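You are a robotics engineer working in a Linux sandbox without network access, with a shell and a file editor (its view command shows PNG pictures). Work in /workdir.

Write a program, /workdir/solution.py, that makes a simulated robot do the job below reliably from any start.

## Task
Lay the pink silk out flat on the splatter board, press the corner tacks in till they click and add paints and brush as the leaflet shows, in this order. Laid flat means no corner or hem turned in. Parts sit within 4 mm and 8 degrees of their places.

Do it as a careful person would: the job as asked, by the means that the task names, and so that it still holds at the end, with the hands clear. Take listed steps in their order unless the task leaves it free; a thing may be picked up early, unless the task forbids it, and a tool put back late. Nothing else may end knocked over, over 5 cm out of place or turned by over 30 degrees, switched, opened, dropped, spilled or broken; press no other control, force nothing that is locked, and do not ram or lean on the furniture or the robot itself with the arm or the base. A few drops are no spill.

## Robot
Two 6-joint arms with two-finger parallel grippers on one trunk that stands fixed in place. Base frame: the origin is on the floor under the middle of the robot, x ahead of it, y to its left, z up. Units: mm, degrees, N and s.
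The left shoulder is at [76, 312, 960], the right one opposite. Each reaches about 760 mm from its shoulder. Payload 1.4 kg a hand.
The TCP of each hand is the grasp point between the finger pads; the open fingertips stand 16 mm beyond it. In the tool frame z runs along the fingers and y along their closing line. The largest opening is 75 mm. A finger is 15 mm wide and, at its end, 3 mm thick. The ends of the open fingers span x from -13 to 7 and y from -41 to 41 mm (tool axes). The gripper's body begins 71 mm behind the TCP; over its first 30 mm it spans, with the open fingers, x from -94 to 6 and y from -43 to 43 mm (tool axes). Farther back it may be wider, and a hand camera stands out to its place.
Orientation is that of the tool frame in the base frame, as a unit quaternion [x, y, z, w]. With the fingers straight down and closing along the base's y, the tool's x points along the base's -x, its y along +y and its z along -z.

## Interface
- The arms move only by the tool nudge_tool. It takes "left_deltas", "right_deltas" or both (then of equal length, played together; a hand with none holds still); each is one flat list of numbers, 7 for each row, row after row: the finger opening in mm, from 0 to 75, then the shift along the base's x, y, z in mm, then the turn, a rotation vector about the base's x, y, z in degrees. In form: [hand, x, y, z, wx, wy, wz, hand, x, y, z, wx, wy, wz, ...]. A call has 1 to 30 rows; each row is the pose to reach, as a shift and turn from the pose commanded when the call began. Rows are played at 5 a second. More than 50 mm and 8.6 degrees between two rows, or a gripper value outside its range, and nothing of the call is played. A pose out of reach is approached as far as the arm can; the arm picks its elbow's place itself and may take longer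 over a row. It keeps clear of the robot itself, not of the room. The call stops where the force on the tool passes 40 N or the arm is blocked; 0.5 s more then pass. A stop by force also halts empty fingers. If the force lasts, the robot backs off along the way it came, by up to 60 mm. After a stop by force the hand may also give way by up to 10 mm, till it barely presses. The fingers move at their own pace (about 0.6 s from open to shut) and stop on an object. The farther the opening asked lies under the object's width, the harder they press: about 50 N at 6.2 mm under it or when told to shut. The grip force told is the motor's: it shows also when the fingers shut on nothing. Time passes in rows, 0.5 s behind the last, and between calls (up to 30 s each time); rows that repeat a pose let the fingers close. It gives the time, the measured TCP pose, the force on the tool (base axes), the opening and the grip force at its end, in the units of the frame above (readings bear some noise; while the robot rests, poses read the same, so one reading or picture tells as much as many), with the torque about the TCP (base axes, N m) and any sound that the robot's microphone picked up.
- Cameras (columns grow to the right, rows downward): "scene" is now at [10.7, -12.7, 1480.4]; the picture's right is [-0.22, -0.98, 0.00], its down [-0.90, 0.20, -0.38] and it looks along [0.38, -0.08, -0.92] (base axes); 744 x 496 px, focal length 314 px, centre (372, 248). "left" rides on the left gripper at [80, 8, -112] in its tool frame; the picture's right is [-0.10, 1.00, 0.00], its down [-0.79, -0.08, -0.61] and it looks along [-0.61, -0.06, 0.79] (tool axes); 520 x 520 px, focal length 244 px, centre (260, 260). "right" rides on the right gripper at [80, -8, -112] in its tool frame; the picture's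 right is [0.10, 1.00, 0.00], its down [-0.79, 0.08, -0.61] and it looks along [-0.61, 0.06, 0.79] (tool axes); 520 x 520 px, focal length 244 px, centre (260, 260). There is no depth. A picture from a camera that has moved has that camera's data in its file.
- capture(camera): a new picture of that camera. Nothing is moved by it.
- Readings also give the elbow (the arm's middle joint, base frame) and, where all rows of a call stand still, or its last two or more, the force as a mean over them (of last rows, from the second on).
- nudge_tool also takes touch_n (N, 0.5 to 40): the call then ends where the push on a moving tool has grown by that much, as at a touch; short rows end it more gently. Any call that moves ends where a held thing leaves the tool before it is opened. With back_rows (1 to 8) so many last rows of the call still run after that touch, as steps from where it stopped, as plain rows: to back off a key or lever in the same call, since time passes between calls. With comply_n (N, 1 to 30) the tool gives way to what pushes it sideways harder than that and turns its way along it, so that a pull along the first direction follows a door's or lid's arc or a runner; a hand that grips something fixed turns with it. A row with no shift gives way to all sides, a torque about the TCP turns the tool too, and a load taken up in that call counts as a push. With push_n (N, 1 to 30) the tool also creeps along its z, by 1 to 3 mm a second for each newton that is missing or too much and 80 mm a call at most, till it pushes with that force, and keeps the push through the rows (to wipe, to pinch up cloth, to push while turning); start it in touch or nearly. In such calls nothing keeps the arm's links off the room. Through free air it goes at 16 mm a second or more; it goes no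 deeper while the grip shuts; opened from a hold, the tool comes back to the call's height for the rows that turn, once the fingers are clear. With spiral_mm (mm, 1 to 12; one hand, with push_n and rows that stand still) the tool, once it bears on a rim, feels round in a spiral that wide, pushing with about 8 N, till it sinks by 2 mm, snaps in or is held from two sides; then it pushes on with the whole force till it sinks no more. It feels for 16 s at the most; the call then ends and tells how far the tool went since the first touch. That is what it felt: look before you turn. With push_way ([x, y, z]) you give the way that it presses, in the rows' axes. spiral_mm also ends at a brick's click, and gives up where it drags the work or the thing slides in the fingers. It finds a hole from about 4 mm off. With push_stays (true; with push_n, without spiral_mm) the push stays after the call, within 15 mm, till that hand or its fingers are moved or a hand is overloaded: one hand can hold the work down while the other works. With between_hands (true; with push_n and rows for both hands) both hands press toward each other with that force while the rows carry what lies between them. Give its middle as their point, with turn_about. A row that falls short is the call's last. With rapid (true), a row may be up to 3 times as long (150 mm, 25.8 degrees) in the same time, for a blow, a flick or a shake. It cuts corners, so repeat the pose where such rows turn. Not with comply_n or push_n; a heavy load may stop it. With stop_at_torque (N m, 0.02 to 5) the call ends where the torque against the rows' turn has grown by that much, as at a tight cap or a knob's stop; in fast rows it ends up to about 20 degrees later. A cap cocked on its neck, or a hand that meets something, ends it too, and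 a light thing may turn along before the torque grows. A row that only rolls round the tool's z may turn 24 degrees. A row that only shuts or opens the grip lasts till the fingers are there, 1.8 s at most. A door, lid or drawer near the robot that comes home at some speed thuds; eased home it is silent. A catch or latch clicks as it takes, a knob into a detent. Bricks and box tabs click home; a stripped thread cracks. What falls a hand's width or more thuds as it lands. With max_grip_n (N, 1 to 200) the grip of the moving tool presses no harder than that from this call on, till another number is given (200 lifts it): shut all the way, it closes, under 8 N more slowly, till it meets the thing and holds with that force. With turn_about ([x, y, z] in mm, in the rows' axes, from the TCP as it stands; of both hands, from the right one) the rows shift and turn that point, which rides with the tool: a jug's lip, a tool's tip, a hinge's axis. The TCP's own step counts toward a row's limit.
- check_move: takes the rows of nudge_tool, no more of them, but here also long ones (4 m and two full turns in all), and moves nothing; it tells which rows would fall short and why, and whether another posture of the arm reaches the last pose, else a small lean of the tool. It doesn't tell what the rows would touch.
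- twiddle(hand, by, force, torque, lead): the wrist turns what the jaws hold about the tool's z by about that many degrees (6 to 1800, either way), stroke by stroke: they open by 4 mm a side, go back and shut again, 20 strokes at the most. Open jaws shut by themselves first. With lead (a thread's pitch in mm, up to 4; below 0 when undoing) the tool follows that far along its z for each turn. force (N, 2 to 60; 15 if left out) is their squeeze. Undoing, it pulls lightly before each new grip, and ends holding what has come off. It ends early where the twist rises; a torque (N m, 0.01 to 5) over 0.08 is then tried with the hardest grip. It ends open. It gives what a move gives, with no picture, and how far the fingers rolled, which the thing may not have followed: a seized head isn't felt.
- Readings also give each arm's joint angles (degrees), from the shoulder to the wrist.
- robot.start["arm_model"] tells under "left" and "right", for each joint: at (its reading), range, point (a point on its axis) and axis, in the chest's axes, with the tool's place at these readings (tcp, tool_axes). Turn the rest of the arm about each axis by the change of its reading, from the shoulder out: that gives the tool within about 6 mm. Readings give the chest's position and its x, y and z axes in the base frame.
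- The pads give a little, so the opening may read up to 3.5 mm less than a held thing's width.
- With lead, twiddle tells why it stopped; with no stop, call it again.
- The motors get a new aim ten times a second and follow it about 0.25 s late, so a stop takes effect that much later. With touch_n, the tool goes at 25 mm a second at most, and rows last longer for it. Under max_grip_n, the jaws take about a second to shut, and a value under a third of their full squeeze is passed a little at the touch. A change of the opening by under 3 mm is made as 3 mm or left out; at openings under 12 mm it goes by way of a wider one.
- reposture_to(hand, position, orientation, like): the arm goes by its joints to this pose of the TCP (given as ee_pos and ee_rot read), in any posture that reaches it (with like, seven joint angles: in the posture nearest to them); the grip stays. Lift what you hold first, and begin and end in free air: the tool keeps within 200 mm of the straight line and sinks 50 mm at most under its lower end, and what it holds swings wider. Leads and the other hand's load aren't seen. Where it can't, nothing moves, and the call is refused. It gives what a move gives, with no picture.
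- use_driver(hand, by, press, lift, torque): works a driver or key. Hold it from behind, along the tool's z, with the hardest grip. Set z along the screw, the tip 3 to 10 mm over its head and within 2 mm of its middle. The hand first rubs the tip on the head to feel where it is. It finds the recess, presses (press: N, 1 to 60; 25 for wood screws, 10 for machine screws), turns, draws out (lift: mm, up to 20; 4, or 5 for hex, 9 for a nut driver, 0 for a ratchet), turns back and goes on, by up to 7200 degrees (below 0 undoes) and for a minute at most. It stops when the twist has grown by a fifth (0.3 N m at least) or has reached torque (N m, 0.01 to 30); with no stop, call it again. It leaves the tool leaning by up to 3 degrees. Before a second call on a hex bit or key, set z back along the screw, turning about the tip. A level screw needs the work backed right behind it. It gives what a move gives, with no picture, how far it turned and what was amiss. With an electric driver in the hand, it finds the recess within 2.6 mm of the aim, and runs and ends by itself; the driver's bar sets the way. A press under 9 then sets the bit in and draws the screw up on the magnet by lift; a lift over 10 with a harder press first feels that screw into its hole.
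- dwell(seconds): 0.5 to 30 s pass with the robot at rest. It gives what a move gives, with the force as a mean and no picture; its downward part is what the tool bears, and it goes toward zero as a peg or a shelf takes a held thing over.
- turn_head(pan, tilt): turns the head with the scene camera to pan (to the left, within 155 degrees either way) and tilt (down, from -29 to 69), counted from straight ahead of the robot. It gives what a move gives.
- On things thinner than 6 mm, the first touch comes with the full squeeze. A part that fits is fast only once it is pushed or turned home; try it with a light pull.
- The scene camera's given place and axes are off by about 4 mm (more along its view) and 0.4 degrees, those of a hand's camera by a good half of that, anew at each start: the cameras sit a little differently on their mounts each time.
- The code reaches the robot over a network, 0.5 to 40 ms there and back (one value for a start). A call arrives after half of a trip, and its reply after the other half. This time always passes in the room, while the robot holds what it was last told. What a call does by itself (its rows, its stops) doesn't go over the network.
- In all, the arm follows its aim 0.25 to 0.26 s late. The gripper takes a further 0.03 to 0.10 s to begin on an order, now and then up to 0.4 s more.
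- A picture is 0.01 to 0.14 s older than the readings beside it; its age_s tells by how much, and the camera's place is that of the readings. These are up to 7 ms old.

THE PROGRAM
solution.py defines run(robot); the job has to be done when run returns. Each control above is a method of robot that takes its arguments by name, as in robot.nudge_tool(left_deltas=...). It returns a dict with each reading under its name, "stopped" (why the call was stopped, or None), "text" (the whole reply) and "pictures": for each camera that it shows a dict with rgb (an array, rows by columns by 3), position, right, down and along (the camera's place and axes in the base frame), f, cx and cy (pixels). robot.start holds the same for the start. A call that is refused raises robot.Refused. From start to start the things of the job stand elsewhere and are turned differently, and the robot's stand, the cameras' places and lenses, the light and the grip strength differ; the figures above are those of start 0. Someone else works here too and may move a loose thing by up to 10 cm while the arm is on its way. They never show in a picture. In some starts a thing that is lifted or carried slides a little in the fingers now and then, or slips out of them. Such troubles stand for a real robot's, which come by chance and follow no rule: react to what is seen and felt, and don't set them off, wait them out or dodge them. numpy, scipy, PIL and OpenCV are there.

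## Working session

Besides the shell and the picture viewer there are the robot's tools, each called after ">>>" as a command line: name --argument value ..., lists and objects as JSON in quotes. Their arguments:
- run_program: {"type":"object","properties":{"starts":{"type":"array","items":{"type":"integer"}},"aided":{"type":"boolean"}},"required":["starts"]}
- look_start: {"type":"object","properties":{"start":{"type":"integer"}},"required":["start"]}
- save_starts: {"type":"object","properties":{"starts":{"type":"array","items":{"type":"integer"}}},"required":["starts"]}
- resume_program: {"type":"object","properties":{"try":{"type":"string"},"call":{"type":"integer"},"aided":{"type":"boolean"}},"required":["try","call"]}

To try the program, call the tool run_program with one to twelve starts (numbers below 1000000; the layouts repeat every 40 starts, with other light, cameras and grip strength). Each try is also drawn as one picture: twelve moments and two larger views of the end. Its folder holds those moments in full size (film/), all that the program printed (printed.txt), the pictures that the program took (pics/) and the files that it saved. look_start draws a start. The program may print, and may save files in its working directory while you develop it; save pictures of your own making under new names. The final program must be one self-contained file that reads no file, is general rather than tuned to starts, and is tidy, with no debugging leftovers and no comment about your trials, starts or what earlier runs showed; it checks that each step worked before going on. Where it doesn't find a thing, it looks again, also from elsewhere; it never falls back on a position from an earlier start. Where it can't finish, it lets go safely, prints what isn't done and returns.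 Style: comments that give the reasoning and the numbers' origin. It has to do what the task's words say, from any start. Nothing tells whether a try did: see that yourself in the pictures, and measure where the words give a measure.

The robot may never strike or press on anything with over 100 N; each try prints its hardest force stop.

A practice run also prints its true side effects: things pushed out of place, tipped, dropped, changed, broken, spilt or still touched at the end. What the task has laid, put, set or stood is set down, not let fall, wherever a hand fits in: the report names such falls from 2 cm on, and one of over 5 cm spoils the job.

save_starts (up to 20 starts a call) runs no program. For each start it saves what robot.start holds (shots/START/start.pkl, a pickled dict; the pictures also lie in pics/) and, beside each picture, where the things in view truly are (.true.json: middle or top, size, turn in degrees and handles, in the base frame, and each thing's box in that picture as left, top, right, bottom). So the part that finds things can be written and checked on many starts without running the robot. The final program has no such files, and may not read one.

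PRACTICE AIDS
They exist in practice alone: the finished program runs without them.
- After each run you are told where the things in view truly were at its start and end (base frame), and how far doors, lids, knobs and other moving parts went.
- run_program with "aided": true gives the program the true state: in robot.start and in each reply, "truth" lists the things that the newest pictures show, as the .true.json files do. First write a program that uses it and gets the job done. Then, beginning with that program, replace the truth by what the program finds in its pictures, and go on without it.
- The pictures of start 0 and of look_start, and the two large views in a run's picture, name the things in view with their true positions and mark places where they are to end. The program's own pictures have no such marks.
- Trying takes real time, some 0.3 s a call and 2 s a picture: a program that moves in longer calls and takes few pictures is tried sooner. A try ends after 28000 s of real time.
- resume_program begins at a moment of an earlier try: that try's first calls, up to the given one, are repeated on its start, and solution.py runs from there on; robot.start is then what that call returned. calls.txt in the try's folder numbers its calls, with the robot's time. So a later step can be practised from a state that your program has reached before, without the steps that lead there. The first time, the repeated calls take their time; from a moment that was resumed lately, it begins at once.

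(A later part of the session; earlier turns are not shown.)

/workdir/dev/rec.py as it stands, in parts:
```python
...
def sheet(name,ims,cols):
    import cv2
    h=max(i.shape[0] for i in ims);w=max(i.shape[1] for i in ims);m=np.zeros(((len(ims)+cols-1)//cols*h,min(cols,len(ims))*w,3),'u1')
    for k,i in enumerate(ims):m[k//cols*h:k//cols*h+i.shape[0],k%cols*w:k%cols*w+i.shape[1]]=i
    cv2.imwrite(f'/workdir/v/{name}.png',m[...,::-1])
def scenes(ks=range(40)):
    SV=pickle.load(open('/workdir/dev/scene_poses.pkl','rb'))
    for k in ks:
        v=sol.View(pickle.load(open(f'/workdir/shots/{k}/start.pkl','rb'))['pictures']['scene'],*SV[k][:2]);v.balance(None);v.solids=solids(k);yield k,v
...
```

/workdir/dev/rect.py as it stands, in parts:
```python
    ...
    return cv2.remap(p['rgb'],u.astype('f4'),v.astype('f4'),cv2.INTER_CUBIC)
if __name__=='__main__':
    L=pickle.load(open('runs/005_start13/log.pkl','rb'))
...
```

View /workdir/v/b.png

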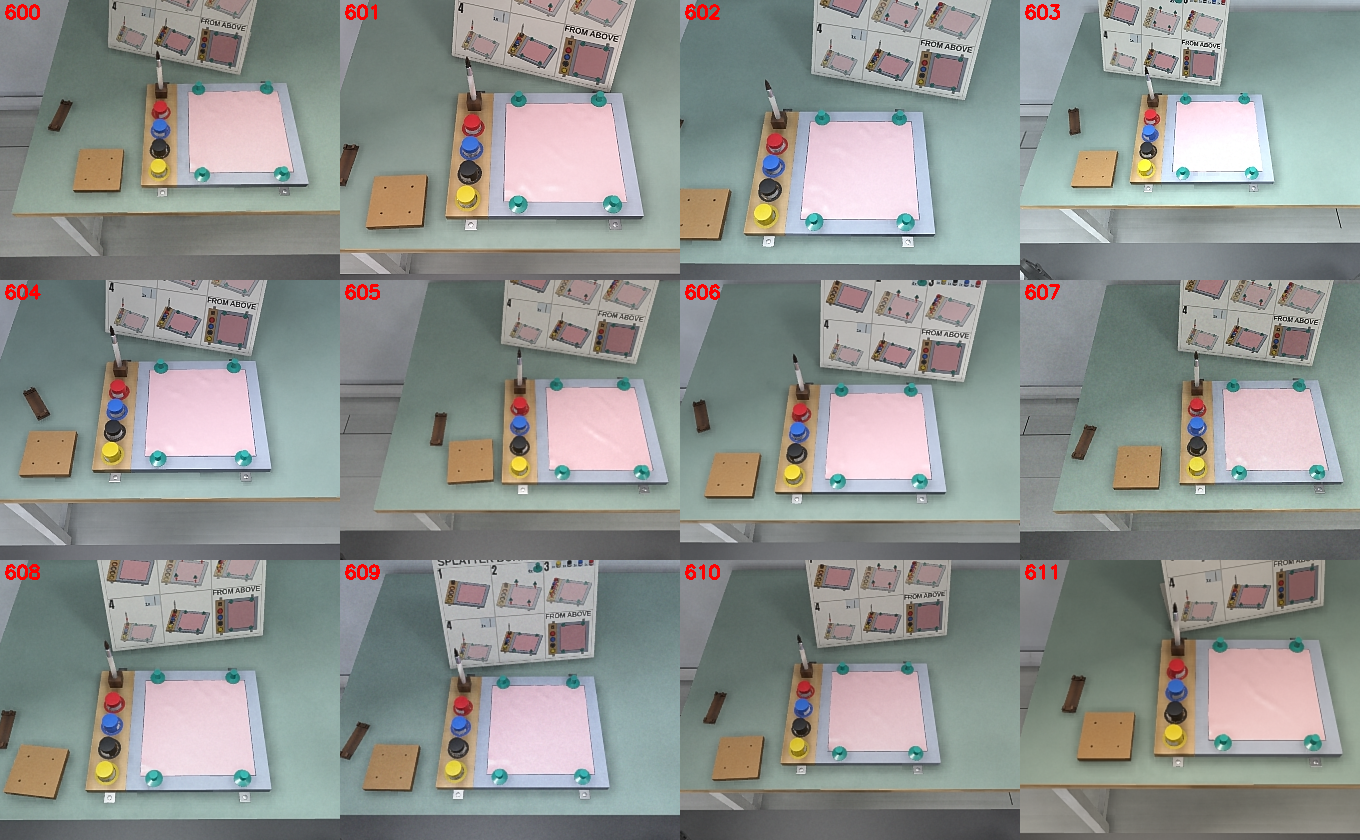

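>>> run_program --starts '[612,613,614,615,616,617,618,619,620,621,622,623]'

```text
start 612: the program ran to its end; ended at 1283 s after 771 calls; force stops 0; side effects: none; picture: runs/053_start612/film.png
truly, at the start (base frame, mm): pink silk middle [463.0, -441.0, 757.0], its own corners [[489.0, -379.0, 740.0], [502.0, -508.0, 740.0], [393.0, -540.0, 740.0], [397.0, -328.0, 742.0]], 43% lying open; splatter board top [500.0, -140.0, 760.0], turned -90.0 degrees; red paint pot middle [622.0, 306.0, 760.0], turned 94.0 degrees; blue paint pot middle [316.0, 121.0, 760.0], turned -34.0 degrees; black paint pot middle [433.0, 365.0, 760.0], turned 91.0 degrees; yellow paint pot middle [567.0, 237.0, 760.0], turned 38.0 degrees; white splatter brush middle [494.0, 309.0, 754.0], turned -82.0 degrees; silk tack middle [337.0, 248.0, 759.0], turned -42.0 degrees; silk tack middle [370.0, 326.0, 759.0], turned 2.0 degrees; silk tack middle [480.0, 145.0, 757.0], turned 155.0 degrees; silk tack middle [618.0, 158.0, 759.0], turned 106.0 degrees; tack block middle [442.0, 209.0, 749.0], turned -83.0 degrees; brush rest middle [488.0, 309.0, 747.0], turned -82.0 degrees
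truly, at the end (base frame, mm): pink silk middle [499.0, -140.0, 760.0], its own corners [[623.0, -16.0, 760.0], [623.0, -264.0, 760.0], [376.0, -264.0, 760.0], [376.0, -16.0, 761.0]], 100% lying open; splatter board top [500.0, -140.0, 760.0], turned -90.0 degrees; red paint pot middle [555.0, 58.0, 769.0], turned 84.0 degrees; blue paint pot middle [497.0, 58.0, 769.0], turned 16.0 degrees; black paint pot middle [439.0, 59.0, 769.0], turned 156.0 degrees; yellow paint pot middle [381.0, 59.0, 769.0], turned 64.0 degrees; white splatter brush middle [617.0, 58.0, 841.0], turned -124.0 degrees; silk tack middle [631.0, -235.0, 768.0], turned -88.0 degrees; silk tack middle [369.0, -45.0, 768.0], turned -63.0 degrees; silk tack middle [631.0, -45.0, 768.0], turned -159.0 degrees; silk tack middle [369.0, -235.0, 768.0], turned 62.0 degrees; brush rest middle [488.0, 307.0, 747.0], turned -83.0 degrees; tack block middle [442.0, 209.0, 749.0], turned -83.0 degrees
The splatter board is set up.

start 613: the program ran to its end; ended at 894 s after 637 calls; force stops 0; side effects: none; picture: runs/053_start613/film.png
truly, at the start (base frame, mm): pink silk middle [413.0, -391.0, 757.0], its own corners [[439.0, -329.0, 740.0], [452.0, -458.0, 740.0], [343.0, -490.0, 740.0], [347.0, -278.0, 742.0]], 43% lying open; splatter board top [450.0, -90.0, 760.0], turned -90.0 degrees; red paint pot middle [629.0, 390.0, 760.0], turned 115.0 degrees; blue paint pot middle [337.0, 375.0, 760.0], turned -74.0 degrees; black paint pot middle [623.0, 319.0, 760.0], turned -168.0 degrees; yellow paint pot middle [607.0, 252.0, 760.0], turned -87.0 degrees; white splatter brush middle [474.0, 410.0, 754.0], turned -97.0 degrees; silk tack middle [537.0, 179.0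, 759.0], turned 47.0 degrees; silk tack middle [273.0, 196.0, 756.0], turned 134.0 degrees; silk tack middle [346.0, 164.0, 757.0], turned 48.0 degrees; silk tack middle [410.0, 305.0, 756.0], turned -136.0 degrees; brush rest middle [469.0, 411.0, 747.0], turned -97.0 degrees; tack block middle [340.0, 255.0, 749.0], turned -90.0 degrees
truly, at the end (base frame, mm): pink silk middle [451.0, -90.0, 760.0], its own corners [[575.0, 32.0, 760.0], [574.0, -215.0, 760.0], [325.0, -212.0, 760.0], [329.0, 36.0, 761.0]], 100% lying open; splatter board top [450.0, -90.0, 760.0], turned -90.0 degrees; red paint pot middle [504.0, 108.0, 769.0], turned 66.0 degrees; blue paint pot middle [447.0, 109.0, 769.0], turned -119.0 degrees; black paint pot middle [388.0, 109.0, 769.0], turned -153.0 degrees; yellow paint pot middle [330.0, 108.0, 769.0], turned -83.0 degrees; white splatter brush middle [568.0, 108.0, 841.0], turned -126.0 degrees; silk tack middle [319.0, -185.0, 768.0], turned 17.0 degrees; silk tack middle [581.0, -185.0, 768.0], turned 23.0 degrees; silk tack middle [319.0, 5.0, 768.0], turned 84.0 degrees; silk tack middle [581.0, 5.0, 768.0], turned -179.0 degrees; tack block middle [340.0, 255.0, 749.0], turned -90.0 degrees; brush rest middle [469.0, 411.0, 747.0], turned -97.0 degrees
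The splatter board is set up.

start 614: the program ran to its end; ended at 969 s after 711 calls; force stops 0; side effects: none; picture: runs/053_start614/film.png
truly, at the start (base frame, mm): pink silk middle [463.0, -341.0, 757.0], its own corners [[489.0, -279.0, 740.0], [502.0, -408.0, 740.0], [393.0, -440.0, 740.0], [397.0, -228.0, 742.0]], 43% lying open; splatter board top [500.0, -40.0, 760.0], turned -90.0 degrees; red paint pot middle [601.0, 309.0, 760.0], turned 91.0 degrees; blue paint pot middle [497.0, 256.0, 760.0], turned -94.0 degrees; black paint pot middle [344.0, 407.0, 760.0], turned -92.0 degrees; yellow paint pot middle [764.0, 307.0, 760.0], turned -173.0 degrees; white splatter brush middle [615.0, 446.0, 754.0], turned -98.0 degrees; silk tack middle [434.0, 456.0, 759.0], turned -18.0 degrees; silk tack middle [495.0, 317.0, 759.0], turned -31.0 degrees; silk tack middle [400.0, 214.0, 757.0], turned -107.0 degrees; silk tack middle [305.0, 319.0, 759.0], turned -85.0 degrees; tack block middle [390.0, 305.0, 749.0], turned -90.0 degrees; brush rest middle [609.0, 448.0, 747.0], turned -98.0 degrees
truly, at the end (base frame, mm): pink silk middle [499.0, -40.0, 761.0], its own corners [[623.0, 84.0, 760.0], [623.0, -164.0, 760.0], [375.0, -163.0, 760.0], [378.0, 85.0, 761.0]], 100% lying open; splatter board top [500.0, -40.0, 760.0], turned -90.0 degrees; red paint pot middle [554.0, 158.0, 769.0], turned 100.0 degrees; blue paint pot middle [498.0, 158.0, 769.0], turned -87.0 degrees; black paint pot middle [439.0, 159.0, 769.0], turned -170.0 degrees; yellow paint pot middle [382.0, 158.0, 769.0], turned -167.0 degrees; white splatter brush middle [618.0, 158.0, 841.0], turned -165.0 degrees; silk tack middle [369.0,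 -135.0, 768.0], turned -104.0 degrees; silk tack middle [631.0, 55.0, 768.0], turned -52.0 degrees; silk tack middle [369.0, 55.0, 768.0], turned -53.0 degrees; silk tack middle [631.0, -135.0, 768.0], turned -124.0 degrees; tack block middle [390.0, 305.0, 749.0], turned -90.0 degrees
The splatter board is set up.

start 615: the program ran to its end; ended at 927 s after 641 calls; force stops 0; side effects: none; picture: runs/053_start615/film.png
truly, at the start (base frame, mm): pink silk middle [363.0, -341.0, 757.0], its own corners [[389.0, -279.0, 740.0], [402.0, -408.0, 740.0], [293.0, -440.0, 740.0], [297.0, -228.0, 742.0]], 43% lying open; splatter board top [400.0, -40.0, 760.0], turned -90.0 degrees; red paint pot middle [594.0, 222.0, 760.0], turned -30.0 degrees; blue paint pot middle [424.0, 232.0, 760.0], turned -173.0 degrees; black paint pot middle [234.0, 433.0, 760.0], turned -77.0 degrees; yellow paint pot middle [590.0, 455.0, 760.0], turned -126.0 degrees; white splatter brush middle [454.0, 428.0, 754.0], turned -105.0 degrees; silk tack middle [383.0, 301.0, 756.0], turned -59.0 degrees; silk tack middle [548.0, 307.0, 759.0], turned 13.0 degrees; silk tack middle [332.0, 423.0, 759.0], turned -76.0 degrees; silk tack middle [490.0, 220.0, 756.0], turned -77.0 degrees; tack block middle [312.0, 318.0, 749.0], turned -87.0 degrees; brush rest middle [448.0, 430.0, 747.0], turned -105.0 degrees
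truly, at the end (base frame, mm): pink silk middle [401.0, -40.0, 761.0], its own corners [[526.0, 84.0, 760.0], [524.0, -165.0, 760.0], [276.0, -162.0, 760.0], [278.0, 86.0, 762.0]], 100% lying open; splatter board top [400.0, -40.0, 760.0], turned -90.0 degrees; red paint pot middle [455.0, 157.0, 769.0], turned -52.0 degrees; blue paint pot middle [396.0, 158.0, 769.0], turned -114.0 degrees; black paint pot middle [338.0, 159.0, 769.0], turned -53.0 degrees; yellow paint pot middle [281.0, 157.0, 769.0], turned 119.0 degrees; white splatter brush middle [518.0, 158.0, 841.0], turned -140.0 degrees; silk tack middle [269.0, -135.0, 768.0], turned -175.0 degrees; silk tack middle [531.0, -135.0, 768.0], turned -6.0 degrees; silk tack middle [269.0, 55.0, 768.0], turned 118.0 degrees; silk tack middle [531.0, 55.0, 768.0], turned -114.0 degrees; tack block middle [312.0, 318.0, 749.0], turned -87.0 degrees; brush rest middle [448.0, 430.0, 747.0], turned -105.0 degrees
The splatter board is set up.

start 616: the program ran to its end; ended at 805 s after 587 calls; force stops 0; side effects: none; picture: runs/053_start616/film.png
truly, at the start (base frame, mm): pink silk middle [363.0, -391.0, 757.0], its own corners [[389.0, -329.0, 740.0], [402.0, -458.0, 740.0], [293.0, -490.0, 740.0], [297.0, -278.0, 742.0]], 43% lying open; splatter board top [400.0, -90.0, 760.0], turned -90.0 degrees; red paint pot middle [449.0, 302.0, 760.0], turned -160.0 degrees; blue paint pot middle [387.0, 173.0, 760.0], turned 93.0 degrees; black paint pot middle [552.0, 200.0, 760.0], turned -17.0 degrees; yellow paint pot middle [267.0, 367.0, 760.0], turned 175.0 degrees; white splatter brush middle [444.0, 387.0, 754.0], turned -101.0 degrees; silk tack middle [249.0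, 177.0, 759.0], turned -35.0 degrees; silk tack middle [447.0, 165.0, 757.0], turned -136.0 degrees; silk tack middle [207.0, 307.0, 759.0], turned -89.0 degrees; silk tack middle [540.0, 309.0, 759.0], turned -66.0 degrees; tack block middle [290.0, 255.0, 749.0], turned -90.0 degrees; brush rest middle [438.0, 389.0, 747.0], turned -101.0 degrees
truly, at the end (base frame, mm): pink silk middle [399.0, -90.0, 761.0], its own corners [[522.0, 34.0, 760.0], [524.0, -214.0, 760.0], [275.0, -214.0, 760.0], [276.0, 34.0, 761.0]], 100% lying open; splatter board top [400.0, -90.0, 760.0], turned -90.0 degrees; red paint pot middle [455.0, 108.0, 769.0], turned 175.0 degrees; blue paint pot middle [397.0, 108.0, 769.0], turned 150.0 degrees; black paint pot middle [339.0, 109.0, 769.0], turned -3.0 degrees; yellow paint pot middle [280.0, 109.0, 769.0], turned 116.0 degrees; white splatter brush middle [518.0, 108.0, 841.0], turned -135.0 degrees; silk tack middle [531.0, 5.0, 768.0], turned -90.0 degrees; silk tack middle [269.0, -185.0, 768.0], turned 135.0 degrees; silk tack middle [269.0, 5.0, 768.0], turned -120.0 degrees; silk tack middle [531.0, -185.0, 768.0], turned -131.0 degrees; tack block middle [290.0, 255.0, 749.0], turned -90.0 degrees; brush rest middle [438.0, 389.0, 747.0], turned -101.0 degrees
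The splatter board is set up.

start 617: the program ran to its end; ended at 915 s after 647 calls; force stops 0; side effects: none; picture: runs/053_start617/film.png
truly, at the start (base frame, mm): pink silk middle [363.0, -341.0, 757.0], its own corners [[389.0, -279.0, 740.0], [402.0, -409.0, 740.0], [293.0, -441.0, 740.0], [297.0, -228.0, 742.0]], 43% lying open; splatter board top [400.0, -40.0, 760.0], turned -90.0 degrees; red paint pot middle [595.0, 200.0, 760.0], turned -155.0 degrees; blue paint pot middle [446.0, 228.0, 760.0], turned 170.0 degrees; black paint pot middle [406.0, 317.0, 760.0], turned 119.0 degrees; yellow paint pot middle [552.0, 277.0, 760.0], turned 36.0 degrees; white splatter brush middle [465.0, 416.0, 754.0], turned -92.0 degrees; silk tack middle [211.0, 185.0, 759.0], turned -85.0 degrees; silk tack middle [245.0, 416.0, 759.0], turned 117.0 degrees; silk tack middle [314.0, 437.0, 759.0], turned 94.0 degrees; silk tack middle [281.0, 221.0, 759.0], turned -77.0 degrees; tack block middle [290.0, 305.0, 749.0], turned -90.0 degrees; brush rest middle [459.0, 417.0, 747.0], turned -92.0 degrees
truly, at the end (base frame, mm): pink silk middle [399.0, -39.0, 761.0], its own corners [[522.0, 85.0, 760.0], [523.0, -163.0, 760.0], [276.0, -163.0, 760.0], [276.0, 84.0, 761.0]], 100% lying open; splatter board top [400.0, -40.0, 760.0], turned -90.0 degrees; red paint pot middle [454.0, 158.0, 769.0], turned -165.0 degrees; blue paint pot middle [396.0, 158.0, 769.0], turned -110.0 degrees; black paint pot middle [339.0, 158.0, 769.0], turned 119.0 degrees; yellow paint pot middle [280.0, 158.0, 769.0], turned -64.0 degrees; white splatter brush middle [518.0, 158.0, 841.0], turned -137.0 degrees; silk tack middle [269.0, 55.0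, 768.0], turned -134.0 degrees; silk tack middle [531.0, 55.0, 768.0], turned -67.0 degrees; silk tack middle [269.0, -135.0, 768.0], turned -6.0 degrees; silk tack middle [531.0, -135.0, 768.0], turned -151.0 degrees; tack block middle [290.0, 305.0, 749.0], turned -90.0 degrees; brush rest middle [459.0, 415.0, 747.0], turned -92.0 degrees
The splatter board is set up.

start 618: the program ran to its end; ended at 875 s after 626 calls; force stops 0; side effects: none; picture: runs/053_start618/film.png
truly, at the start (base frame, mm): pink silk middle [413.0, -391.0, 757.0], its own corners [[439.0, -329.0, 740.0], [452.0, -459.0, 740.0], [343.0, -491.0, 740.0], [347.0, -278.0, 742.0]], 43% lying open; splatter board top [450.0, -90.0, 760.0], turned -90.0 degrees; red paint pot middle [298.0, 361.0, 760.0], turned -125.0 degrees; blue paint pot middle [592.0, 202.0, 760.0], turned 125.0 degrees; black paint pot middle [668.0, 290.0, 760.0], turned -48.0 degrees; yellow paint pot middle [613.0, 403.0, 760.0], turned -38.0 degrees; white splatter brush middle [424.0, 356.0, 754.0], turned -93.0 degrees; silk tack middle [446.0, 163.0, 757.0], turned 49.0 degrees; silk tack middle [368.0, 425.0, 759.0], turned -171.0 degrees; silk tack middle [282.0, 186.0, 756.0], turned 97.0 degrees; silk tack middle [355.0, 188.0, 757.0], turned 75.0 degrees; tack block middle [340.0, 255.0, 749.0], turned -90.0 degrees; brush rest middle [418.0, 357.0, 747.0], turned -93.0 degrees
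truly, at the end (base frame, mm): pink silk middle [450.0, -89.0, 760.0], its own corners [[572.0, 36.0, 760.0], [575.0, -211.0, 760.0], [327.0, -213.0, 760.0], [326.0, 35.0, 761.0]], 100% lying open; splatter board top [450.0, -90.0, 760.0], turned -90.0 degrees; red paint pot middle [505.0, 108.0, 769.0], turned -165.0 degrees; blue paint pot middle [446.0, 108.0, 769.0], turned 136.0 degrees; black paint pot middle [388.0, 108.0, 769.0], turned -43.0 degrees; yellow paint pot middle [330.0, 108.0, 769.0], turned -82.0 degrees; white splatter brush middle [568.0, 108.0, 841.0], turned -126.0 degrees; silk tack middle [581.0, 5.0, 768.0], turned -29.0 degrees; silk tack middle [319.0, -185.0, 768.0], turned 87.0 degrees; silk tack middle [581.0, -185.0, 768.0], turned 37.0 degrees; silk tack middle [319.0, 5.0, 768.0], turned 57.0 degrees; brush rest middle [418.0, 355.0, 747.0], turned -94.0 degrees; tack block middle [340.0, 255.0, 749.0], turned -90.0 degrees
The splatter board is set up.

start 619: the program ran to its end; ended at 856 s after 610 calls; force stops 0; side effects: none; picture: runs/053_start619/film.png
truly, at the start (base frame, mm): pink silk middle [363.0, -341.0, 757.0], its own corners [[389.0, -279.0, 740.0], [402.0, -408.0, 740.0], [293.0, -440.0, 740.0], [297.0, -228.0, 742.0]], 43% lying open; splatter board top [400.0, -40.0, 760.0], turned -90.0 degrees; red paint pot middle [449.0, 300.0, 760.0], turned 5.0 degrees; blue paint pot middle [578.0, 222.0, 760.0], turned 106.0 degrees; black paint pot middle [283.0, 449.0, 760.0], turned -93.0 degrees; yellow paint pot middle [391.0, 242.0, 760.0], turned 172.0 degrees; white splatter brush middle [443.0, 452.0, 754.0], turned -75.0 degrees; silk tack middle [450.0, 358.0, 759.0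], turned 1.0 degrees; silk tack middle [211.0, 390.0, 759.0], turned -115.0 degrees; silk tack middle [537.0, 302.0, 759.0], turned 63.0 degrees; silk tack middle [199.0, 206.0, 759.0], turned -144.0 degrees; tack block middle [290.0, 305.0, 749.0], turned -90.0 degrees; brush rest middle [437.0, 452.0, 747.0], turned -75.0 degrees
truly, at the end (base frame, mm): pink silk middle [401.0, -41.0, 761.0], its own corners [[524.0, 84.0, 760.0], [525.0, -164.0, 760.0], [277.0, -165.0, 760.0], [276.0, 83.0, 761.0]], 100% lying open; splatter board top [400.0, -40.0, 760.0], turned -90.0 degrees; red paint pot middle [454.0, 158.0, 769.0], turned -31.0 degrees; blue paint pot middle [396.0, 158.0, 769.0], turned 91.0 degrees; black paint pot middle [339.0, 158.0, 769.0], turned -157.0 degrees; yellow paint pot middle [281.0, 158.0, 769.0], turned 151.0 degrees; white splatter brush middle [518.0, 157.0, 841.0], turned -130.0 degrees; silk tack middle [269.0, -135.0, 768.0], turned -135.0 degrees; silk tack middle [531.0, 55.0, 768.0], turned 115.0 degrees; silk tack middle [531.0, -135.0, 768.0], turned 31.0 degrees; silk tack middle [269.0, 55.0, 768.0], turned 156.0 degrees; tack block middle [290.0, 305.0, 749.0], turned -90.0 degrees; brush rest middle [437.0, 451.0, 747.0], turned -76.0 degrees
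The splatter board is set up.

start 620: the program ran to its end; ended at 1032 s after 723 calls; force stops 0; side effects: none; picture: runs/053_start620/film.png
truly, at the start (base frame, mm): pink silk middle [463.0, -341.0, 757.0], its own corners [[489.0, -279.0, 740.0], [502.0, -408.0, 740.0], [393.0, -440.0, 740.0], [397.0, -228.0, 742.0]], 43% lying open; splatter board top [500.0, -40.0, 760.0], turned -90.0 degrees; red paint pot middle [698.0, 334.0, 760.0], turned 122.0 degrees; blue paint pot middle [321.0, 208.0, 760.0], turned 152.0 degrees; black paint pot middle [364.0, 406.0, 760.0], turned -75.0 degrees; yellow paint pot middle [587.0, 226.0, 760.0], turned -67.0 degrees; white splatter brush middle [605.0, 438.0, 754.0], turned -93.0 degrees; silk tack middle [542.0, 306.0, 759.0], turned 174.0 degrees; silk tack middle [466.0, 457.0, 759.0], turned -72.0 degrees; silk tack middle [421.0, 213.0, 757.0], turned -75.0 degrees; silk tack middle [494.0, 227.0, 756.0], turned 55.0 degrees; tack block middle [390.0, 305.0, 749.0], turned -90.0 degrees; brush rest middle [599.0, 439.0, 747.0], turned -93.0 degrees
truly, at the end (base frame, mm): pink silk middle [502.0, -40.0, 761.0], its own corners [[627.0, 83.0, 760.0], [625.0, -165.0, 760.0], [377.0, -163.0, 760.0], [380.0, 85.0, 763.0]], 100% lying open; splatter board top [500.0, -40.0, 760.0], turned -90.0 degrees; red paint pot middle [555.0, 159.0, 769.0], turned 107.0 degrees; blue paint pot middle [497.0, 159.0, 769.0], turned 119.0 degrees; black paint pot middle [439.0, 158.0, 769.0], turned -155.0 degrees; yellow paint pot middle [380.0, 158.0, 769.0], turned -2.0 degrees; white splatter brush middle [618.0, 158.0, 841.0], turned -144.0 degrees; silk tack middle [631.0, -135.0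, 768.0], turned 64.0 degrees; silk tack middle [369.0, -135.0, 768.0], turned -142.0 degrees; silk tack middle [369.0, 55.0, 768.0], turned -32.0 degrees; silk tack middle [631.0, 55.0, 768.0], turned 21.0 degrees; tack block middle [390.0, 305.0, 749.0], turned -90.0 degrees
The splatter board is set up.

start 621: the program ran to its end; ended at 1223 s after 734 calls; force stops 0; side effects: none; picture: runs/053_start621/film.png
truly, at the start (base frame, mm): pink silk middle [413.0, -391.0, 757.0], its own corners [[439.0, -329.0, 740.0], [452.0, -458.0, 740.0], [343.0, -490.0, 740.0], [347.0, -278.0, 742.0]], 43% lying open; splatter board top [450.0, -90.0, 760.0], turned -90.0 degrees; red paint pot middle [583.0, 418.0, 760.0], turned -154.0 degrees; blue paint pot middle [531.0, 310.0, 760.0], turned 72.0 degrees; black paint pot middle [639.0, 230.0, 760.0], turned 75.0 degrees; yellow paint pot middle [540.0, 203.0, 760.0], turned -36.0 degrees; white splatter brush middle [426.0, 367.0, 754.0], turned -92.0 degrees; silk tack middle [487.0, 428.0, 759.0], turned 33.0 degrees; silk tack middle [259.0, 208.0, 759.0], turned -156.0 degrees; silk tack middle [287.0, 362.0, 759.0], turned -44.0 degrees; silk tack middle [339.0, 228.0, 764.0], turned 70.0 degrees; brush rest middle [420.0, 368.0, 747.0], turned -92.0 degrees; tack block middle [355.0, 260.0, 749.0], turned -91.0 degrees
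truly, at the end (base frame, mm): pink silk middle [450.0, -90.0, 761.0], its own corners [[574.0, 33.0, 760.0], [573.0, -214.0, 760.0], [326.0, -214.0, 760.0], [328.0, 34.0, 762.0]], 100% lying open; splatter board top [450.0, -90.0, 760.0], turned -90.0 degrees; red paint pot middle [505.0, 108.0, 769.0], turned -174.0 degrees; blue paint pot middle [446.0, 109.0, 769.0], turned 112.0 degrees; black paint pot middle [388.0, 109.0, 769.0], turned 85.0 degrees; yellow paint pot middle [330.0, 108.0, 769.0], turned -35.0 degrees; white splatter brush middle [568.0, 107.0, 841.0], turned -136.0 degrees; silk tack middle [319.0, -185.0, 768.0], turned -67.0 degrees; silk tack middle [581.0, -185.0, 768.0], turned 135.0 degrees; silk tack middle [581.0, 5.0, 768.0], turned -152.0 degrees; silk tack middle [319.0, 5.0, 768.0], turned 101.0 degrees; brush rest middle [420.0, 367.0, 747.0], turned -93.0 degrees; tack block middle [357.0, 247.0, 749.0], turned -77.0 degrees
The splatter board is set up.

start 622: the program ran to its end; ended at 1994 s after 1261 calls; force stops 0; side effects: none; picture: runs/053_start622/film.png
truly, at the start (base frame, mm): pink silk middle [413.0, -341.0, 757.0], its own corners [[439.0, -279.0, 740.0], [452.0, -408.0, 740.0], [343.0, -440.0, 740.0], [347.0, -228.0, 742.0]], 43% lying open; splatter board top [450.0, -40.0, 760.0], turned -90.0 degrees; red paint pot middle [512.0, 247.0, 760.0], turned 67.0 degrees; blue paint pot middle [382.0, 474.0, 760.0], turned 56.0 degrees; black paint pot middle [510.0, 361.0, 760.0], turned 5.0 degrees; yellow paint pot middle [318.0, 438.0, 760.0], turned 169.0 degrees; white splatter brush middle [506.0, 423.0, 754.0], turned -80.0 degrees; silk tack middle [254.0, 385.0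, 759.0], turned 93.0 degrees; silk tack middle [269.0, 267.0, 756.0], turned -21.0 degrees; silk tack middle [335.0, 228.0, 755.0], turned -15.0 degrees; silk tack middle [451.0, 274.0, 759.0], turned 94.0 degrees; tack block middle [340.0, 305.0, 749.0], turned -90.0 degrees; brush rest middle [500.0, 422.0, 747.0], turned -80.0 degrees
truly, at the end (base frame, mm): pink silk middle [450.0, -40.0, 760.0], its own corners [[573.0, 84.0, 760.0], [574.0, -164.0, 760.0], [325.0, -162.0, 760.0], [326.0, 86.0, 761.0]], 100% lying open; splatter board top [450.0, -40.0, 760.0], turned -90.0 degrees; red paint pot middle [504.0, 159.0, 769.0], turned 77.0 degrees; blue paint pot middle [446.0, 158.0, 769.0], turned 26.0 degrees; black paint pot middle [388.0, 158.0, 769.0], turned -15.0 degrees; yellow paint pot middle [330.0, 159.0, 769.0], turned 119.0 degrees; white splatter brush middle [568.0, 158.0, 841.0], turned -123.0 degrees; silk tack middle [319.0, -135.0, 768.0], turned -72.0 degrees; silk tack middle [581.0, 55.0, 768.0], turned -108.0 degrees; silk tack middle [319.0, 55.0, 768.0], turned 115.0 degrees; silk tack middle [581.0, -135.0, 768.0], turned 119.0 degrees; tack block middle [340.0, 305.0, 749.0], turned -90.0 degrees; brush rest middle [500.0, 422.0, 747.0], turned -80.0 degrees
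The splatter board is set up.

start 623: the program ran to its end; ended at 1206 s after 690 calls; force stops 0; side effects: pot red on the floor; picture: runs/053_start623/film.png
truly, at the start (base frame, mm): pink silk middle [463.0, -341.0, 757.0], its own corners [[489.0, -279.0, 740.0], [502.0, -409.0, 740.0], [393.0, -441.0, 740.0], [397.0, -228.0, 742.0]], 43% lying open; splatter board top [500.0, -40.0, 760.0], turned -90.0 degrees; red paint pot middle [543.0, 463.0, 760.0], turned 178.0 degrees; blue paint pot middle [506.0, 266.0, 760.0], turned -40.0 degrees; black paint pot middle [644.0, 333.0, 760.0], turned 149.0 degrees; yellow paint pot middle [633.0, 219.0, 760.0], turned -173.0 degrees; white splatter brush middle [624.0, 400.0, 754.0], turned -82.0 degrees; silk tack middle [574.0, 287.0, 759.0], turned 154.0 degrees; silk tack middle [394.0, 454.0, 759.0], turned 161.0 degrees; silk tack middle [381.0, 216.0, 756.0], turned 106.0 degrees; silk tack middle [462.0, 436.0, 759.0], turned -172.0 degrees; tack block middle [390.0, 305.0, 749.0], turned -90.0 degrees
truly, at the end (base frame, mm): pink silk middle [500.0, -40.0, 760.0], its own corners [[623.0, 83.0, 760.0], [623.0, -165.0, 760.0], [375.0, -163.0, 760.0], [378.0, 85.0, 761.0]], 100% lying open; splatter board top [500.0, -40.0, 760.0], turned -90.0 degrees; blue paint pot middle [506.0, 266.0, 760.0], turned -40.0 degrees; black paint pot middle [644.0, 333.0, 760.0], turned 149.0 degrees; yellow paint pot middle [633.0, 219.0, 760.0], turned -173.0 degrees; white splatter brush middle [624.0, 400.0, 754.0], turned -82.0 degrees; silk tack middle [632.0, 459.0, 731.0], turned 160.0 degrees; silk tack middle [369.0, -135.0, 768.0], turned 67.0 degrees; silk tack middle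 [631.0, 55.0, 768.0], turned -1.0 degrees; silk tack middle [631.0, -135.0, 768.0], turned 98.0 degrees; tack block middle [390.0, 305.0, 749.0], turned -90.0 degrees
Stopped, as the tack is stuck in the table. Not done: tack, red pot, blue pot, black pot, yellow pot, brush.
```

```bash
cd /workdir; ls runs/053_start623/pics | grep png | sed 's/.png//; s/_scene/s/; s/_left/l/; s/_right/r/' | tr '\n' ' '; cd dev; python3 - <<'EOF'
import glob,cv2,rec
ims=[]
P=sorted(glob.glob('/workdir/runs/053_start623/pics/*scene.png'),key=lambda f:int(f.split('/')[-1].split('_')[0]))
print(len(P))
for f in P[-20:][:16]:
    im=cv2.imread(f)[...,::-1][130:330,110:390].copy();im=cv2.resize(im,None,fx=1.3,fy=1.3);cv2.putText(im,f.split('/')[-1][:3],(4,18),0,.6,(255,0,0),2);ims.append(im)
rec.sheet('b',ims,4)
EOF
```

```text
000l 000r 000s 005s 006s 009l 011l 013l 016l 018l 021l 026r 028r 031r 033r 036r 038r 041s 043r 068s 071l 086s 088l 102s 104r 119s 121r 135s 137l 151s 153r 165s 167l 182s 183s 185l 187l 189l 191l 193l 196s 199l 201l 206l 213s 215r 217r 219r 221r 225l 227l 229l 231l 233l 237r 239r 241s 244l 246l 250l 256l 265r 266l 267r 270l 271r 289l 291l 296r 301r 311l 312r 313l 316r 317l 337r 338l 342l 344l 347l 352l 364r 365l 366r 369l 370r 387l 388r 391l 394l 397l 399l 408r 409l 410r 413l 414r 432l 433r 436l 438l 445s 447r 449r 451r 453r 456l 458l 460l 462l 464l 466l 469l 471s 473l 475l 482s 484r 486r 488r 490r 493l 495l 497l 499l 501l 503l 505l 508s 510l 512l 519s 521r 523r 525r 527r 530l 532l 534l 536l 538l 540l 542l 545s 547l 549l 556s 558r 560r 562r 564r 567l 569l 571l 573l 575l 577l 579l 582s 584l 586l 593s 595r 597r 599r 601r 604l 606l 608l 610l 612l 614l 616l 618s 620l 622l 629s 631r 633r 635r 637r 640l 642l 644l 646l 648l 650l 652l 655s 657l 659l 666s 668r 670r 672r 674r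 677l 679l 681l 683l 685l 687l 689l 691s 693l 695l 702s 704r 706r 708r 710r 713l 715l 717l 719l 721l 723l 725l 727s 729l 731l 32
```

View /workdir/v/b.png

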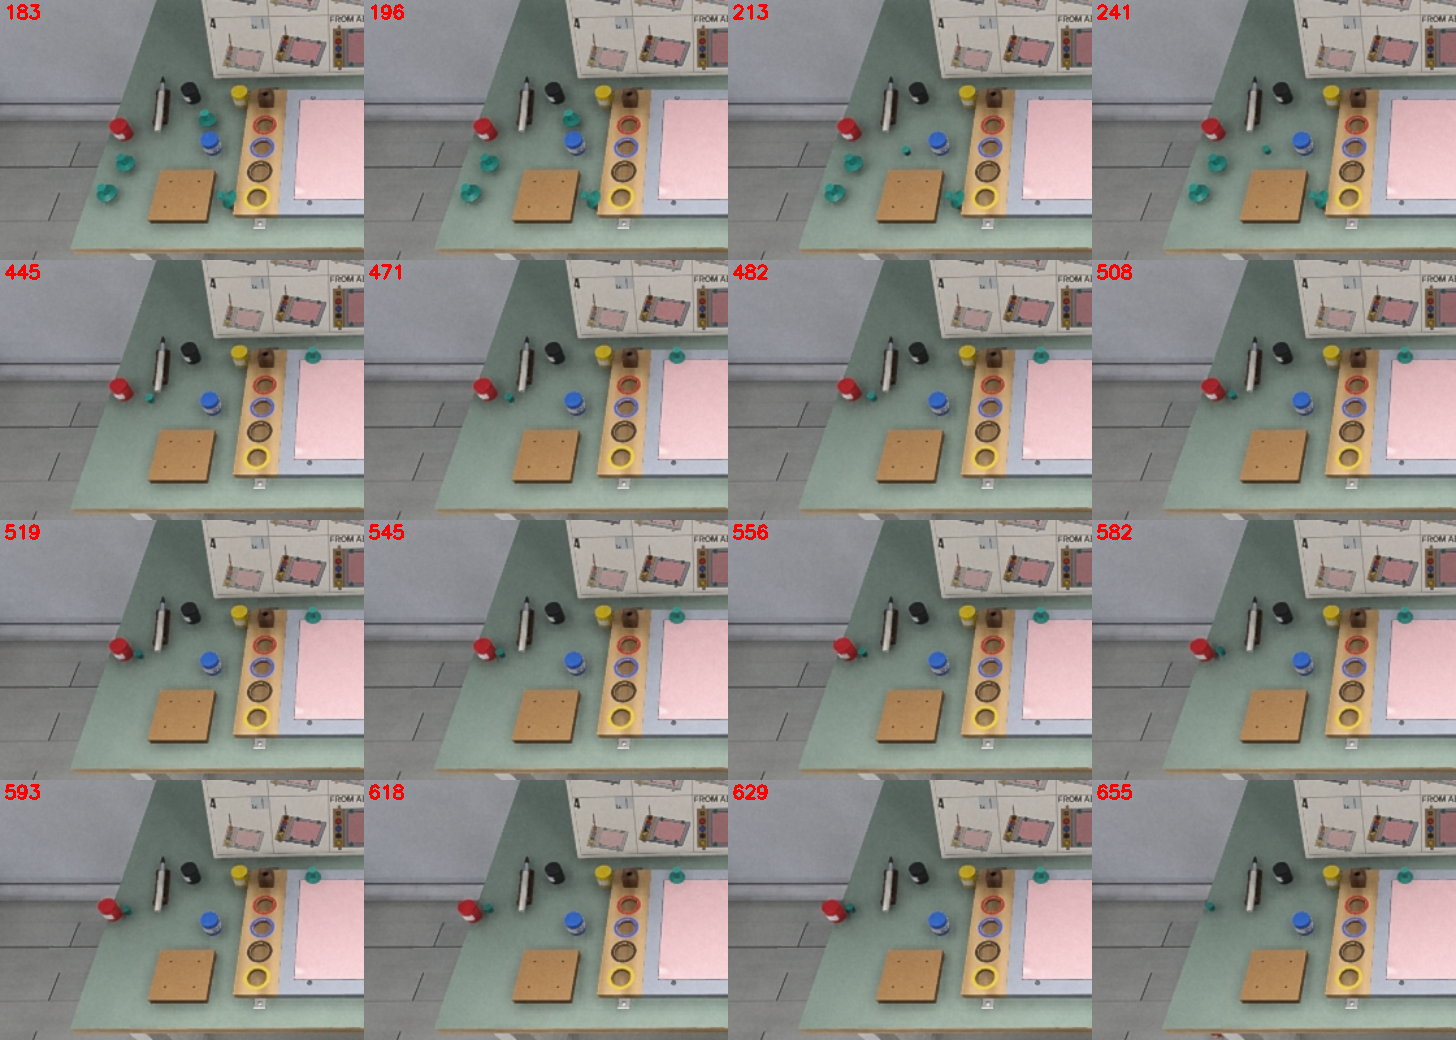

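```bash
cd /workdir; ls runs | grep -E "^0(28|29|30)"; for d in runs/028* runs/029* runs/030*; do echo == $d; ls $d | tr '\n' ' '; tail -12 $d/out.txt | cut -c1-210; done; grep -h -B3 -A2 -E "force" runs/047_start9/out.txt | cut -c1-230 | head -12; grep -h -B3 -A2 -E "force" runs/031_start69/out.txt | cut -c1-230 | head -12; sed -n 1,40p dev/src/30_parts.py
```

```text
028_start17
029_start17
030_start17
== runs/028_start17
calls.txt film.png out.txt printed.txt replies.pkl solution.py views.pkl   [195] None stops so far: 1, the hardest at 257 N
  [197] None stops so far: 1, the hardest at 257 N
  [198] None stops so far: 1, the hardest at 257 N
  [200] None stops so far: 1, the hardest at 257 N
  [202] None stops so far: 1, the hardest at 257 N
  [204] None stops so far: 1, the hardest at 257 N
  [206] None stops so far: 1, the hardest at 257 N
[207 605s] found <brush [ 65.4 455.9  -5.3] tilt 90@-2 q0.98 err [ 1.4 -1.1  0.7] t90>
[207 605s] found <yellow pot [151.6 317.2   0.2] tilt 0@-135 q0.92 err [-0.4 -0.8  0.2] t0>
[207 605s] found <black pot [  6.  356.2  -0.4] tilt 0@42 q0.80 err [ 0.  -0.8 -0.4] t0>
[207 605s] found <blue pot [ 46.  267.8  -0.1] tilt 0@-129 q0.88 err [-0.  -0.2 -0.1] t0>
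[207 605s] found <red pot [194.7 239.3  -0.1] tilt 0@179 q0.79 err [-0.3 -0.7 -0.1] t0>
== runs/029_start17
calls.txt film.png out.txt printed.txt replies.pkl solution.py views.pkl 468.0 [369.0, 454.7, 777.2] [0.9, -0.2, 7.2] 0.0 0.2 [([386.0, 449.0, 756.0], 33)]
469.1 [368.9, 454.6, 777.2] [1.2, 0.4, 7.6] 0.0 0.3 [([386.0, 449.0, 756.0], 33)]
470.2 [368.6, 454.0, 777.0] [0.9, 0.1, 5.8] 0.0 0.4 [([386.0, 449.0, 756.0], 33)]
471.3 [363.6, 449.9, 777.0] [1.0, 0.4, 0.8] 0.0 0.1 [([384.0, 447.0, 756.0], 35)]
472.5 [359.1, 446.5, 777.2] [0.9, 1.0, -0.3] 0.0 0.0 [([381.0, 445.0, 756.0], 35)]
473.6 [356.9, 446.1, 781.0] [0.7, 0.2, 0.3] 0.0 0.1 [([381.0, 445.0, 756.0], 35)]
474.7 [353.8, 444.1, 785.9] [-0.2, 0.2, 0.1] 0.0 0.0 [([381.0, 445.0, 756.0], 35)]
475.8 [354.0, 443.8, 791.9] [-1.0, -0.5, -0.3] 0.0 0.0 [([381.0, 445.0, 756.0], 35)]
== runs/030_start17
calls.txt film.png out.txt printed.txt replies.pkl solution.py views.pkl 465.8 [357.4, 443.7, 766.1] [1.2, 0.1, -0.6] 36.0 0.1 [([362.0, 444.0, 737.0], 0)]
466.5 [357.2, 443.7, 768.1] [1.3, 0.8, -0.8] 36.0 0.1 [([362.0, 444.0, 737.0], 0)]
  [3] None heard: thud, thud
469.2 [354.0, 443.1, 769.3] [1.0, 0.5, -0.1] 0.0 11.3 [([559.0, 768.0, 16.0], 114)]
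470.3 [354.0, 443.1, 769.3] [-0.1, -0.6, -1.4] 0.0 10.7 [([550.0, 827.0, 16.0], 114)]
471.5 [354.3, 443.1, 773.5] [0.4, 0.6, -1.3] 0.0 11.0 [([544.0, 829.0, 16.0], 114)]
472.6 [353.2, 442.9, 779.2] [0.2, 0.1, -0.2] 0.0 11.4 [([544.0, 829.0, 16.0], 114)]
473.7 [353.3, 443.7, 785.2] [0.6, 0.2, -0.4] 0.0 11.1 [([544.0, 829.0, 16.0], 114)]
474.8 [354.2, 443.1, 791.2] [0.7, 0.5, -0.7] 0.0 11.3 [([544.0, 829.0, 16.0], 114)]
476.0 [353.2, 442.8, 797.2] [-0.2, 0.1, -0.9] 0.0 11.3 [([544.0, 829.0, 16.0], 114)]
477.1 [354.8, 442.4, 802.4] [-0.1, 0.3, -1.6] 0.0 11.0 [([544.0, 829.0, 16.0], 114)]
[321 556s] plan 4.04 left 35.0 [-131.  -95.    9.] [0. 0. 1.]
[328 564s] before pick <tack [261.4 319.5 -21.1] tilt 1@-37 q0.95 err [-1.6 -0.5  1.9] t0> [-0.4  0.4 -0.2]
[330 565s] before pick <tack [262.6 318.7 -21.2] tilt 2@-38 q0.98 err [-0.4 -1.3  1.8] t0> [ 1.1 -0.7 -0.1]
  [336] stopped in row 1 (left hand): the force on the tool passed its limit at 205 N (the readings are from after the stop); the commanded pose is now the measured one stopped in row 1 (left hand): the force on the tool passed it
[336 571s] TROUBLE the tack is stuck in the table
[362 611s] seated <tack [130.9 -94.9   7.6] tilt 1@108 q0.99 err [-0.1  0.1 -0.4] t0>
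[361 546s] plan 5.22 left 0.0 [-131.   95.    9.] [0. 0. 1.]
[364 552s] before pick <tack [ 10.9 374.9 -22.9] tilt 2@82 q0.96 err [-0.1 -1.1  0.1] t0> [-0.9 -2.2 -0. ]
[369 555s] before pick <tack [ 10.7 374.6 -23. ] tilt 1@80 q0.94 err [ 0.7 -1.4 -0. ] t0> [-0.2 -0.2 -0.1]
  [373] stopped in row 1 (left hand): the force on the tool passed its limit at 267 N (the readings are from after the stop); the commanded pose is now the measured one stopped in row 1 (left hand): the force on the tool passed it
[373 559s] TROUBLE the tack is stuck in the table
[397 594s] found <tack [ 19.6 385.6  -3.3] tilt 36@158 q0.90 err [-0.4 -0.4  0.7] t35>
# ---------------------------------------------------------- the small parts
# Tacks, pots and brush are all turned shapes. A part's place is that of its
# foot (the pin's point, the pot's bottom, the handle's end) with its axis.

class Shape:
    """Convex pieces, each a list of (radius, height) circles; `label` spans heights of another colour.

    The fingers always close across the axis. Each hold gives the height at which they do, that point's place in
    the tool frame, the width there, the angles that they may make with the axis, and how poor a hold it is.
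    """

    def __init__(self, pieces, length, holds, label=(0, 0)):
        circle = heading(np.arange(0, 360, 12))
        self.pieces = [np.vstack([r * circle + z * UP for r, z in piece]) for piece in pieces]
        self.points = np.vstack(self.pieces + [0 * UP])
        self.radius, self.length, self.holds, self.label = self.points[:, 0].max(), length, holds, label


ANY_LEAN = range(-135, 136, 5)
# A tack is held by its head, at angles that keep its disc off the fingers; by the disc only to set it up.
# The very ends of the fingers, or their corners, hold less well, but get at a part that lies low or hemmed in.
TACK = Shape([[(18.7, 13.3), (18.7, 14.9), (7, 18.5)], [(6.2, 17), (6.2, 35)], [(8.3, 35.3), (8.3, 39.2)]], 39,
             [(37, (0, 0, 6), 16.6, range(-70, 116, 5), 0), (37, (0, 0, 11.5), 16.6, range(-80, 121, 10), 12),
              (14, (0, 0, 9), 37.4, ANY_LEAN[::2], 15), (14, (0, 0, 12), 37.4, ANY_LEAN[::2], 25),
              (14, (-6, 0, 12.5), 37.4, range(-75, -45, 5), 30)])
TACK_TILTS = (35, 113)
# Taken by its very lid, a far pot lets the hand lean out farthest before the camera meets the table.
POT = Shape([[(17.5, 0.5), (18, 40)]], 40,
            [(29, (0, 0, 4), 36, ANY_LEAN, 0), (31, (0, 0, 11), 36, ANY_LEAN, 0.7),
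             (35, (0, 0, 11), 36, (58, 60, 62, 64), 3)], label=(5, 27))
# The brush is held between the notches of its rest, at angles that keep its ends off the palm.
BRUSH = Shape([[(5, 0), (6, 2), (6, 112), (4.7, 136)]], 162,
              [(height, (0, 0, 12), 12, [lean for lean in ANY_LEAN if abs(lean) > 40], 0) for height in (60, 75, 90)],
              label=(108, 140))


class Part:
    def __init__(self, shape, colour, foot, axis=UP):
        self.shape, self.colour, self.foot, self.axis = shape, colour, foot, axis
        self.quality = 0.0
```

```bash
cd /workdir/dev; cat > scenes.py <<'EOF'
"""scenes.py run: head picture at the start of each survey (and the last) -> v/b.png"""
import glob,cv2,rec,sys
def surveys(run):
    P=sorted(glob.glob(f'/workdir/runs/{run}/pics/*.png'),key=lambda f:int(f.split('/')[-1].split('_')[0]))
    k=''.join(f.split('_')[-1][0] for f in P)
    return [P[i] for i in range(4,len(P)) if k[i]=='s' and (k[i+1:i+5]=='llll' and k[i-1]=='s' or k[i+1:i+6] in('rrrrl','rrrll'))],k
if __name__=='__main__':
    ims=[]
    for run in sys.argv[1:]:
      for f in surveys(run)[0]:
        im=cv2.imread(f)[...,::-1][120:380,130:510].copy();cv2.putText(im,run[-3:]+' '+f.split('/')[-1][:4],(4,18),0,.6,(255,0,0),2);ims.append(im)
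    rec.sheet('b',ims,4)
EOF
python3 - <<'EOF'
import scenes,glob
for d in sorted(glob.glob('/workdir/runs/05[13]*')):
    s,k=scenes.surveys(d.split('/')[-1]);print(d[-3:],len(s),end='; ')
print(scenes.surveys('053_start622')[1])
EOF
python3 scenes.py 053_start622
```

```text
600 3; 601 3; 602 4; 603 2; 604 5; 605 3; 606 3; 607 6; 608 4; 609 3; 610 5; 611 3; 612 2; 613 3; 614 3; 615 4; 616 3; 617 4; 618 4; 619 3; 620 4; 621 4; 622 5; 623 11; slrssllllllrrrrrrsrslslsrslsrsrslsslllllsllllrlrlrlrllllrlrlrlrllllrlrlrlrlrlrlrlrlrlrsrrrrlllllllssllllrrrrsllllrrrrlsllllrrrrlsllllrrrrrsllllrrrrrsllllrrrrrsllllrrrrlsllllrrrrlsllllrrrrlsllllrrrrllrrlrlrlrrrrlrlrlrlllllrlrlrllllrlrlrlrllllrlrlrlrllllrlrlrlrllllrlrlrlrllllrlrlrlrllllrlrlrllllrlrlrlrsrrrrlllllsllllrrrr
```

View /workdir/v/b.png

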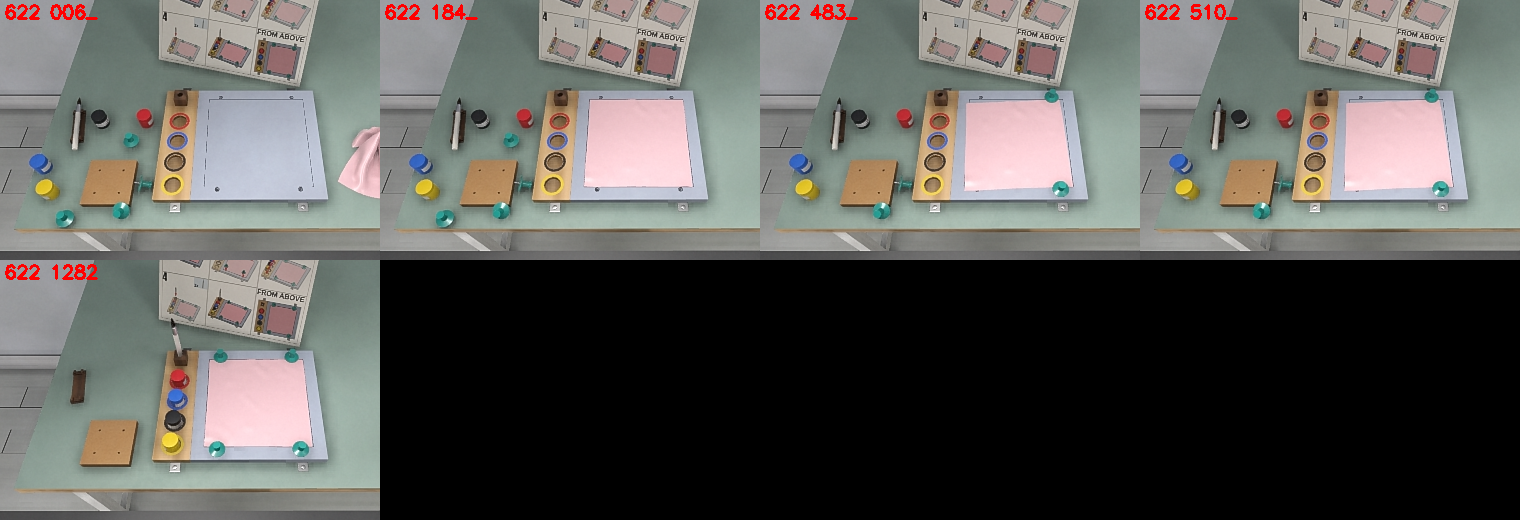

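```bash
cd /workdir/dev; python3 - <<'EOF'
import glob,json,cv2,sys,numpy as np,rec,sol
from sol import *
d='/workdir/runs/053_start622/pics/'
P=sorted(glob.glob(d+'*.png'),key=lambda f:int(f.split('/')[-1].split('_')[0]))
N=[int(f.split('/')[-1].split('_')[0]) for f in P]
print([f.split('/')[-1][:5] for f,n in zip(P,N) if 196<n<484])
ims=[]
for f,n in zip(P,N):
    if not 290<n<480 or 'scene' in f: continue
    im=cv2.imread(f)[...,::-1][::-1,::-1][150:450,110:410].copy();im=cv2.resize(im,(250,250));cv2.putText(im,f.split('/')[-1][:5],(4,18),0,.6,(255,0,0),2);ims.append(im)
rec.sheet('c',ims[:24],6)
EOF
```

```text
['197_s', '200_l', '202_l', '205_l', '210_l', '222_r', '223_l', '224_r', '228_l', '229_r', '247_l', '248_r', '252_l', '254_l', '257_l', '260_l', '273_r', '274_l', '275_r', '278_l', '279_r', '294_l', '295_r', '299_l', '301_l', '304_l', '309_l', '320_r', '321_l', '322_r', '325_l', '326_r', '347_l', '348_r', '370_l', '371_r', '386_l', '387_r', '401_l', '402_r', '418_l', '419_r', '432_l', '433_r', '449_l', '450_r', '483_s']
```

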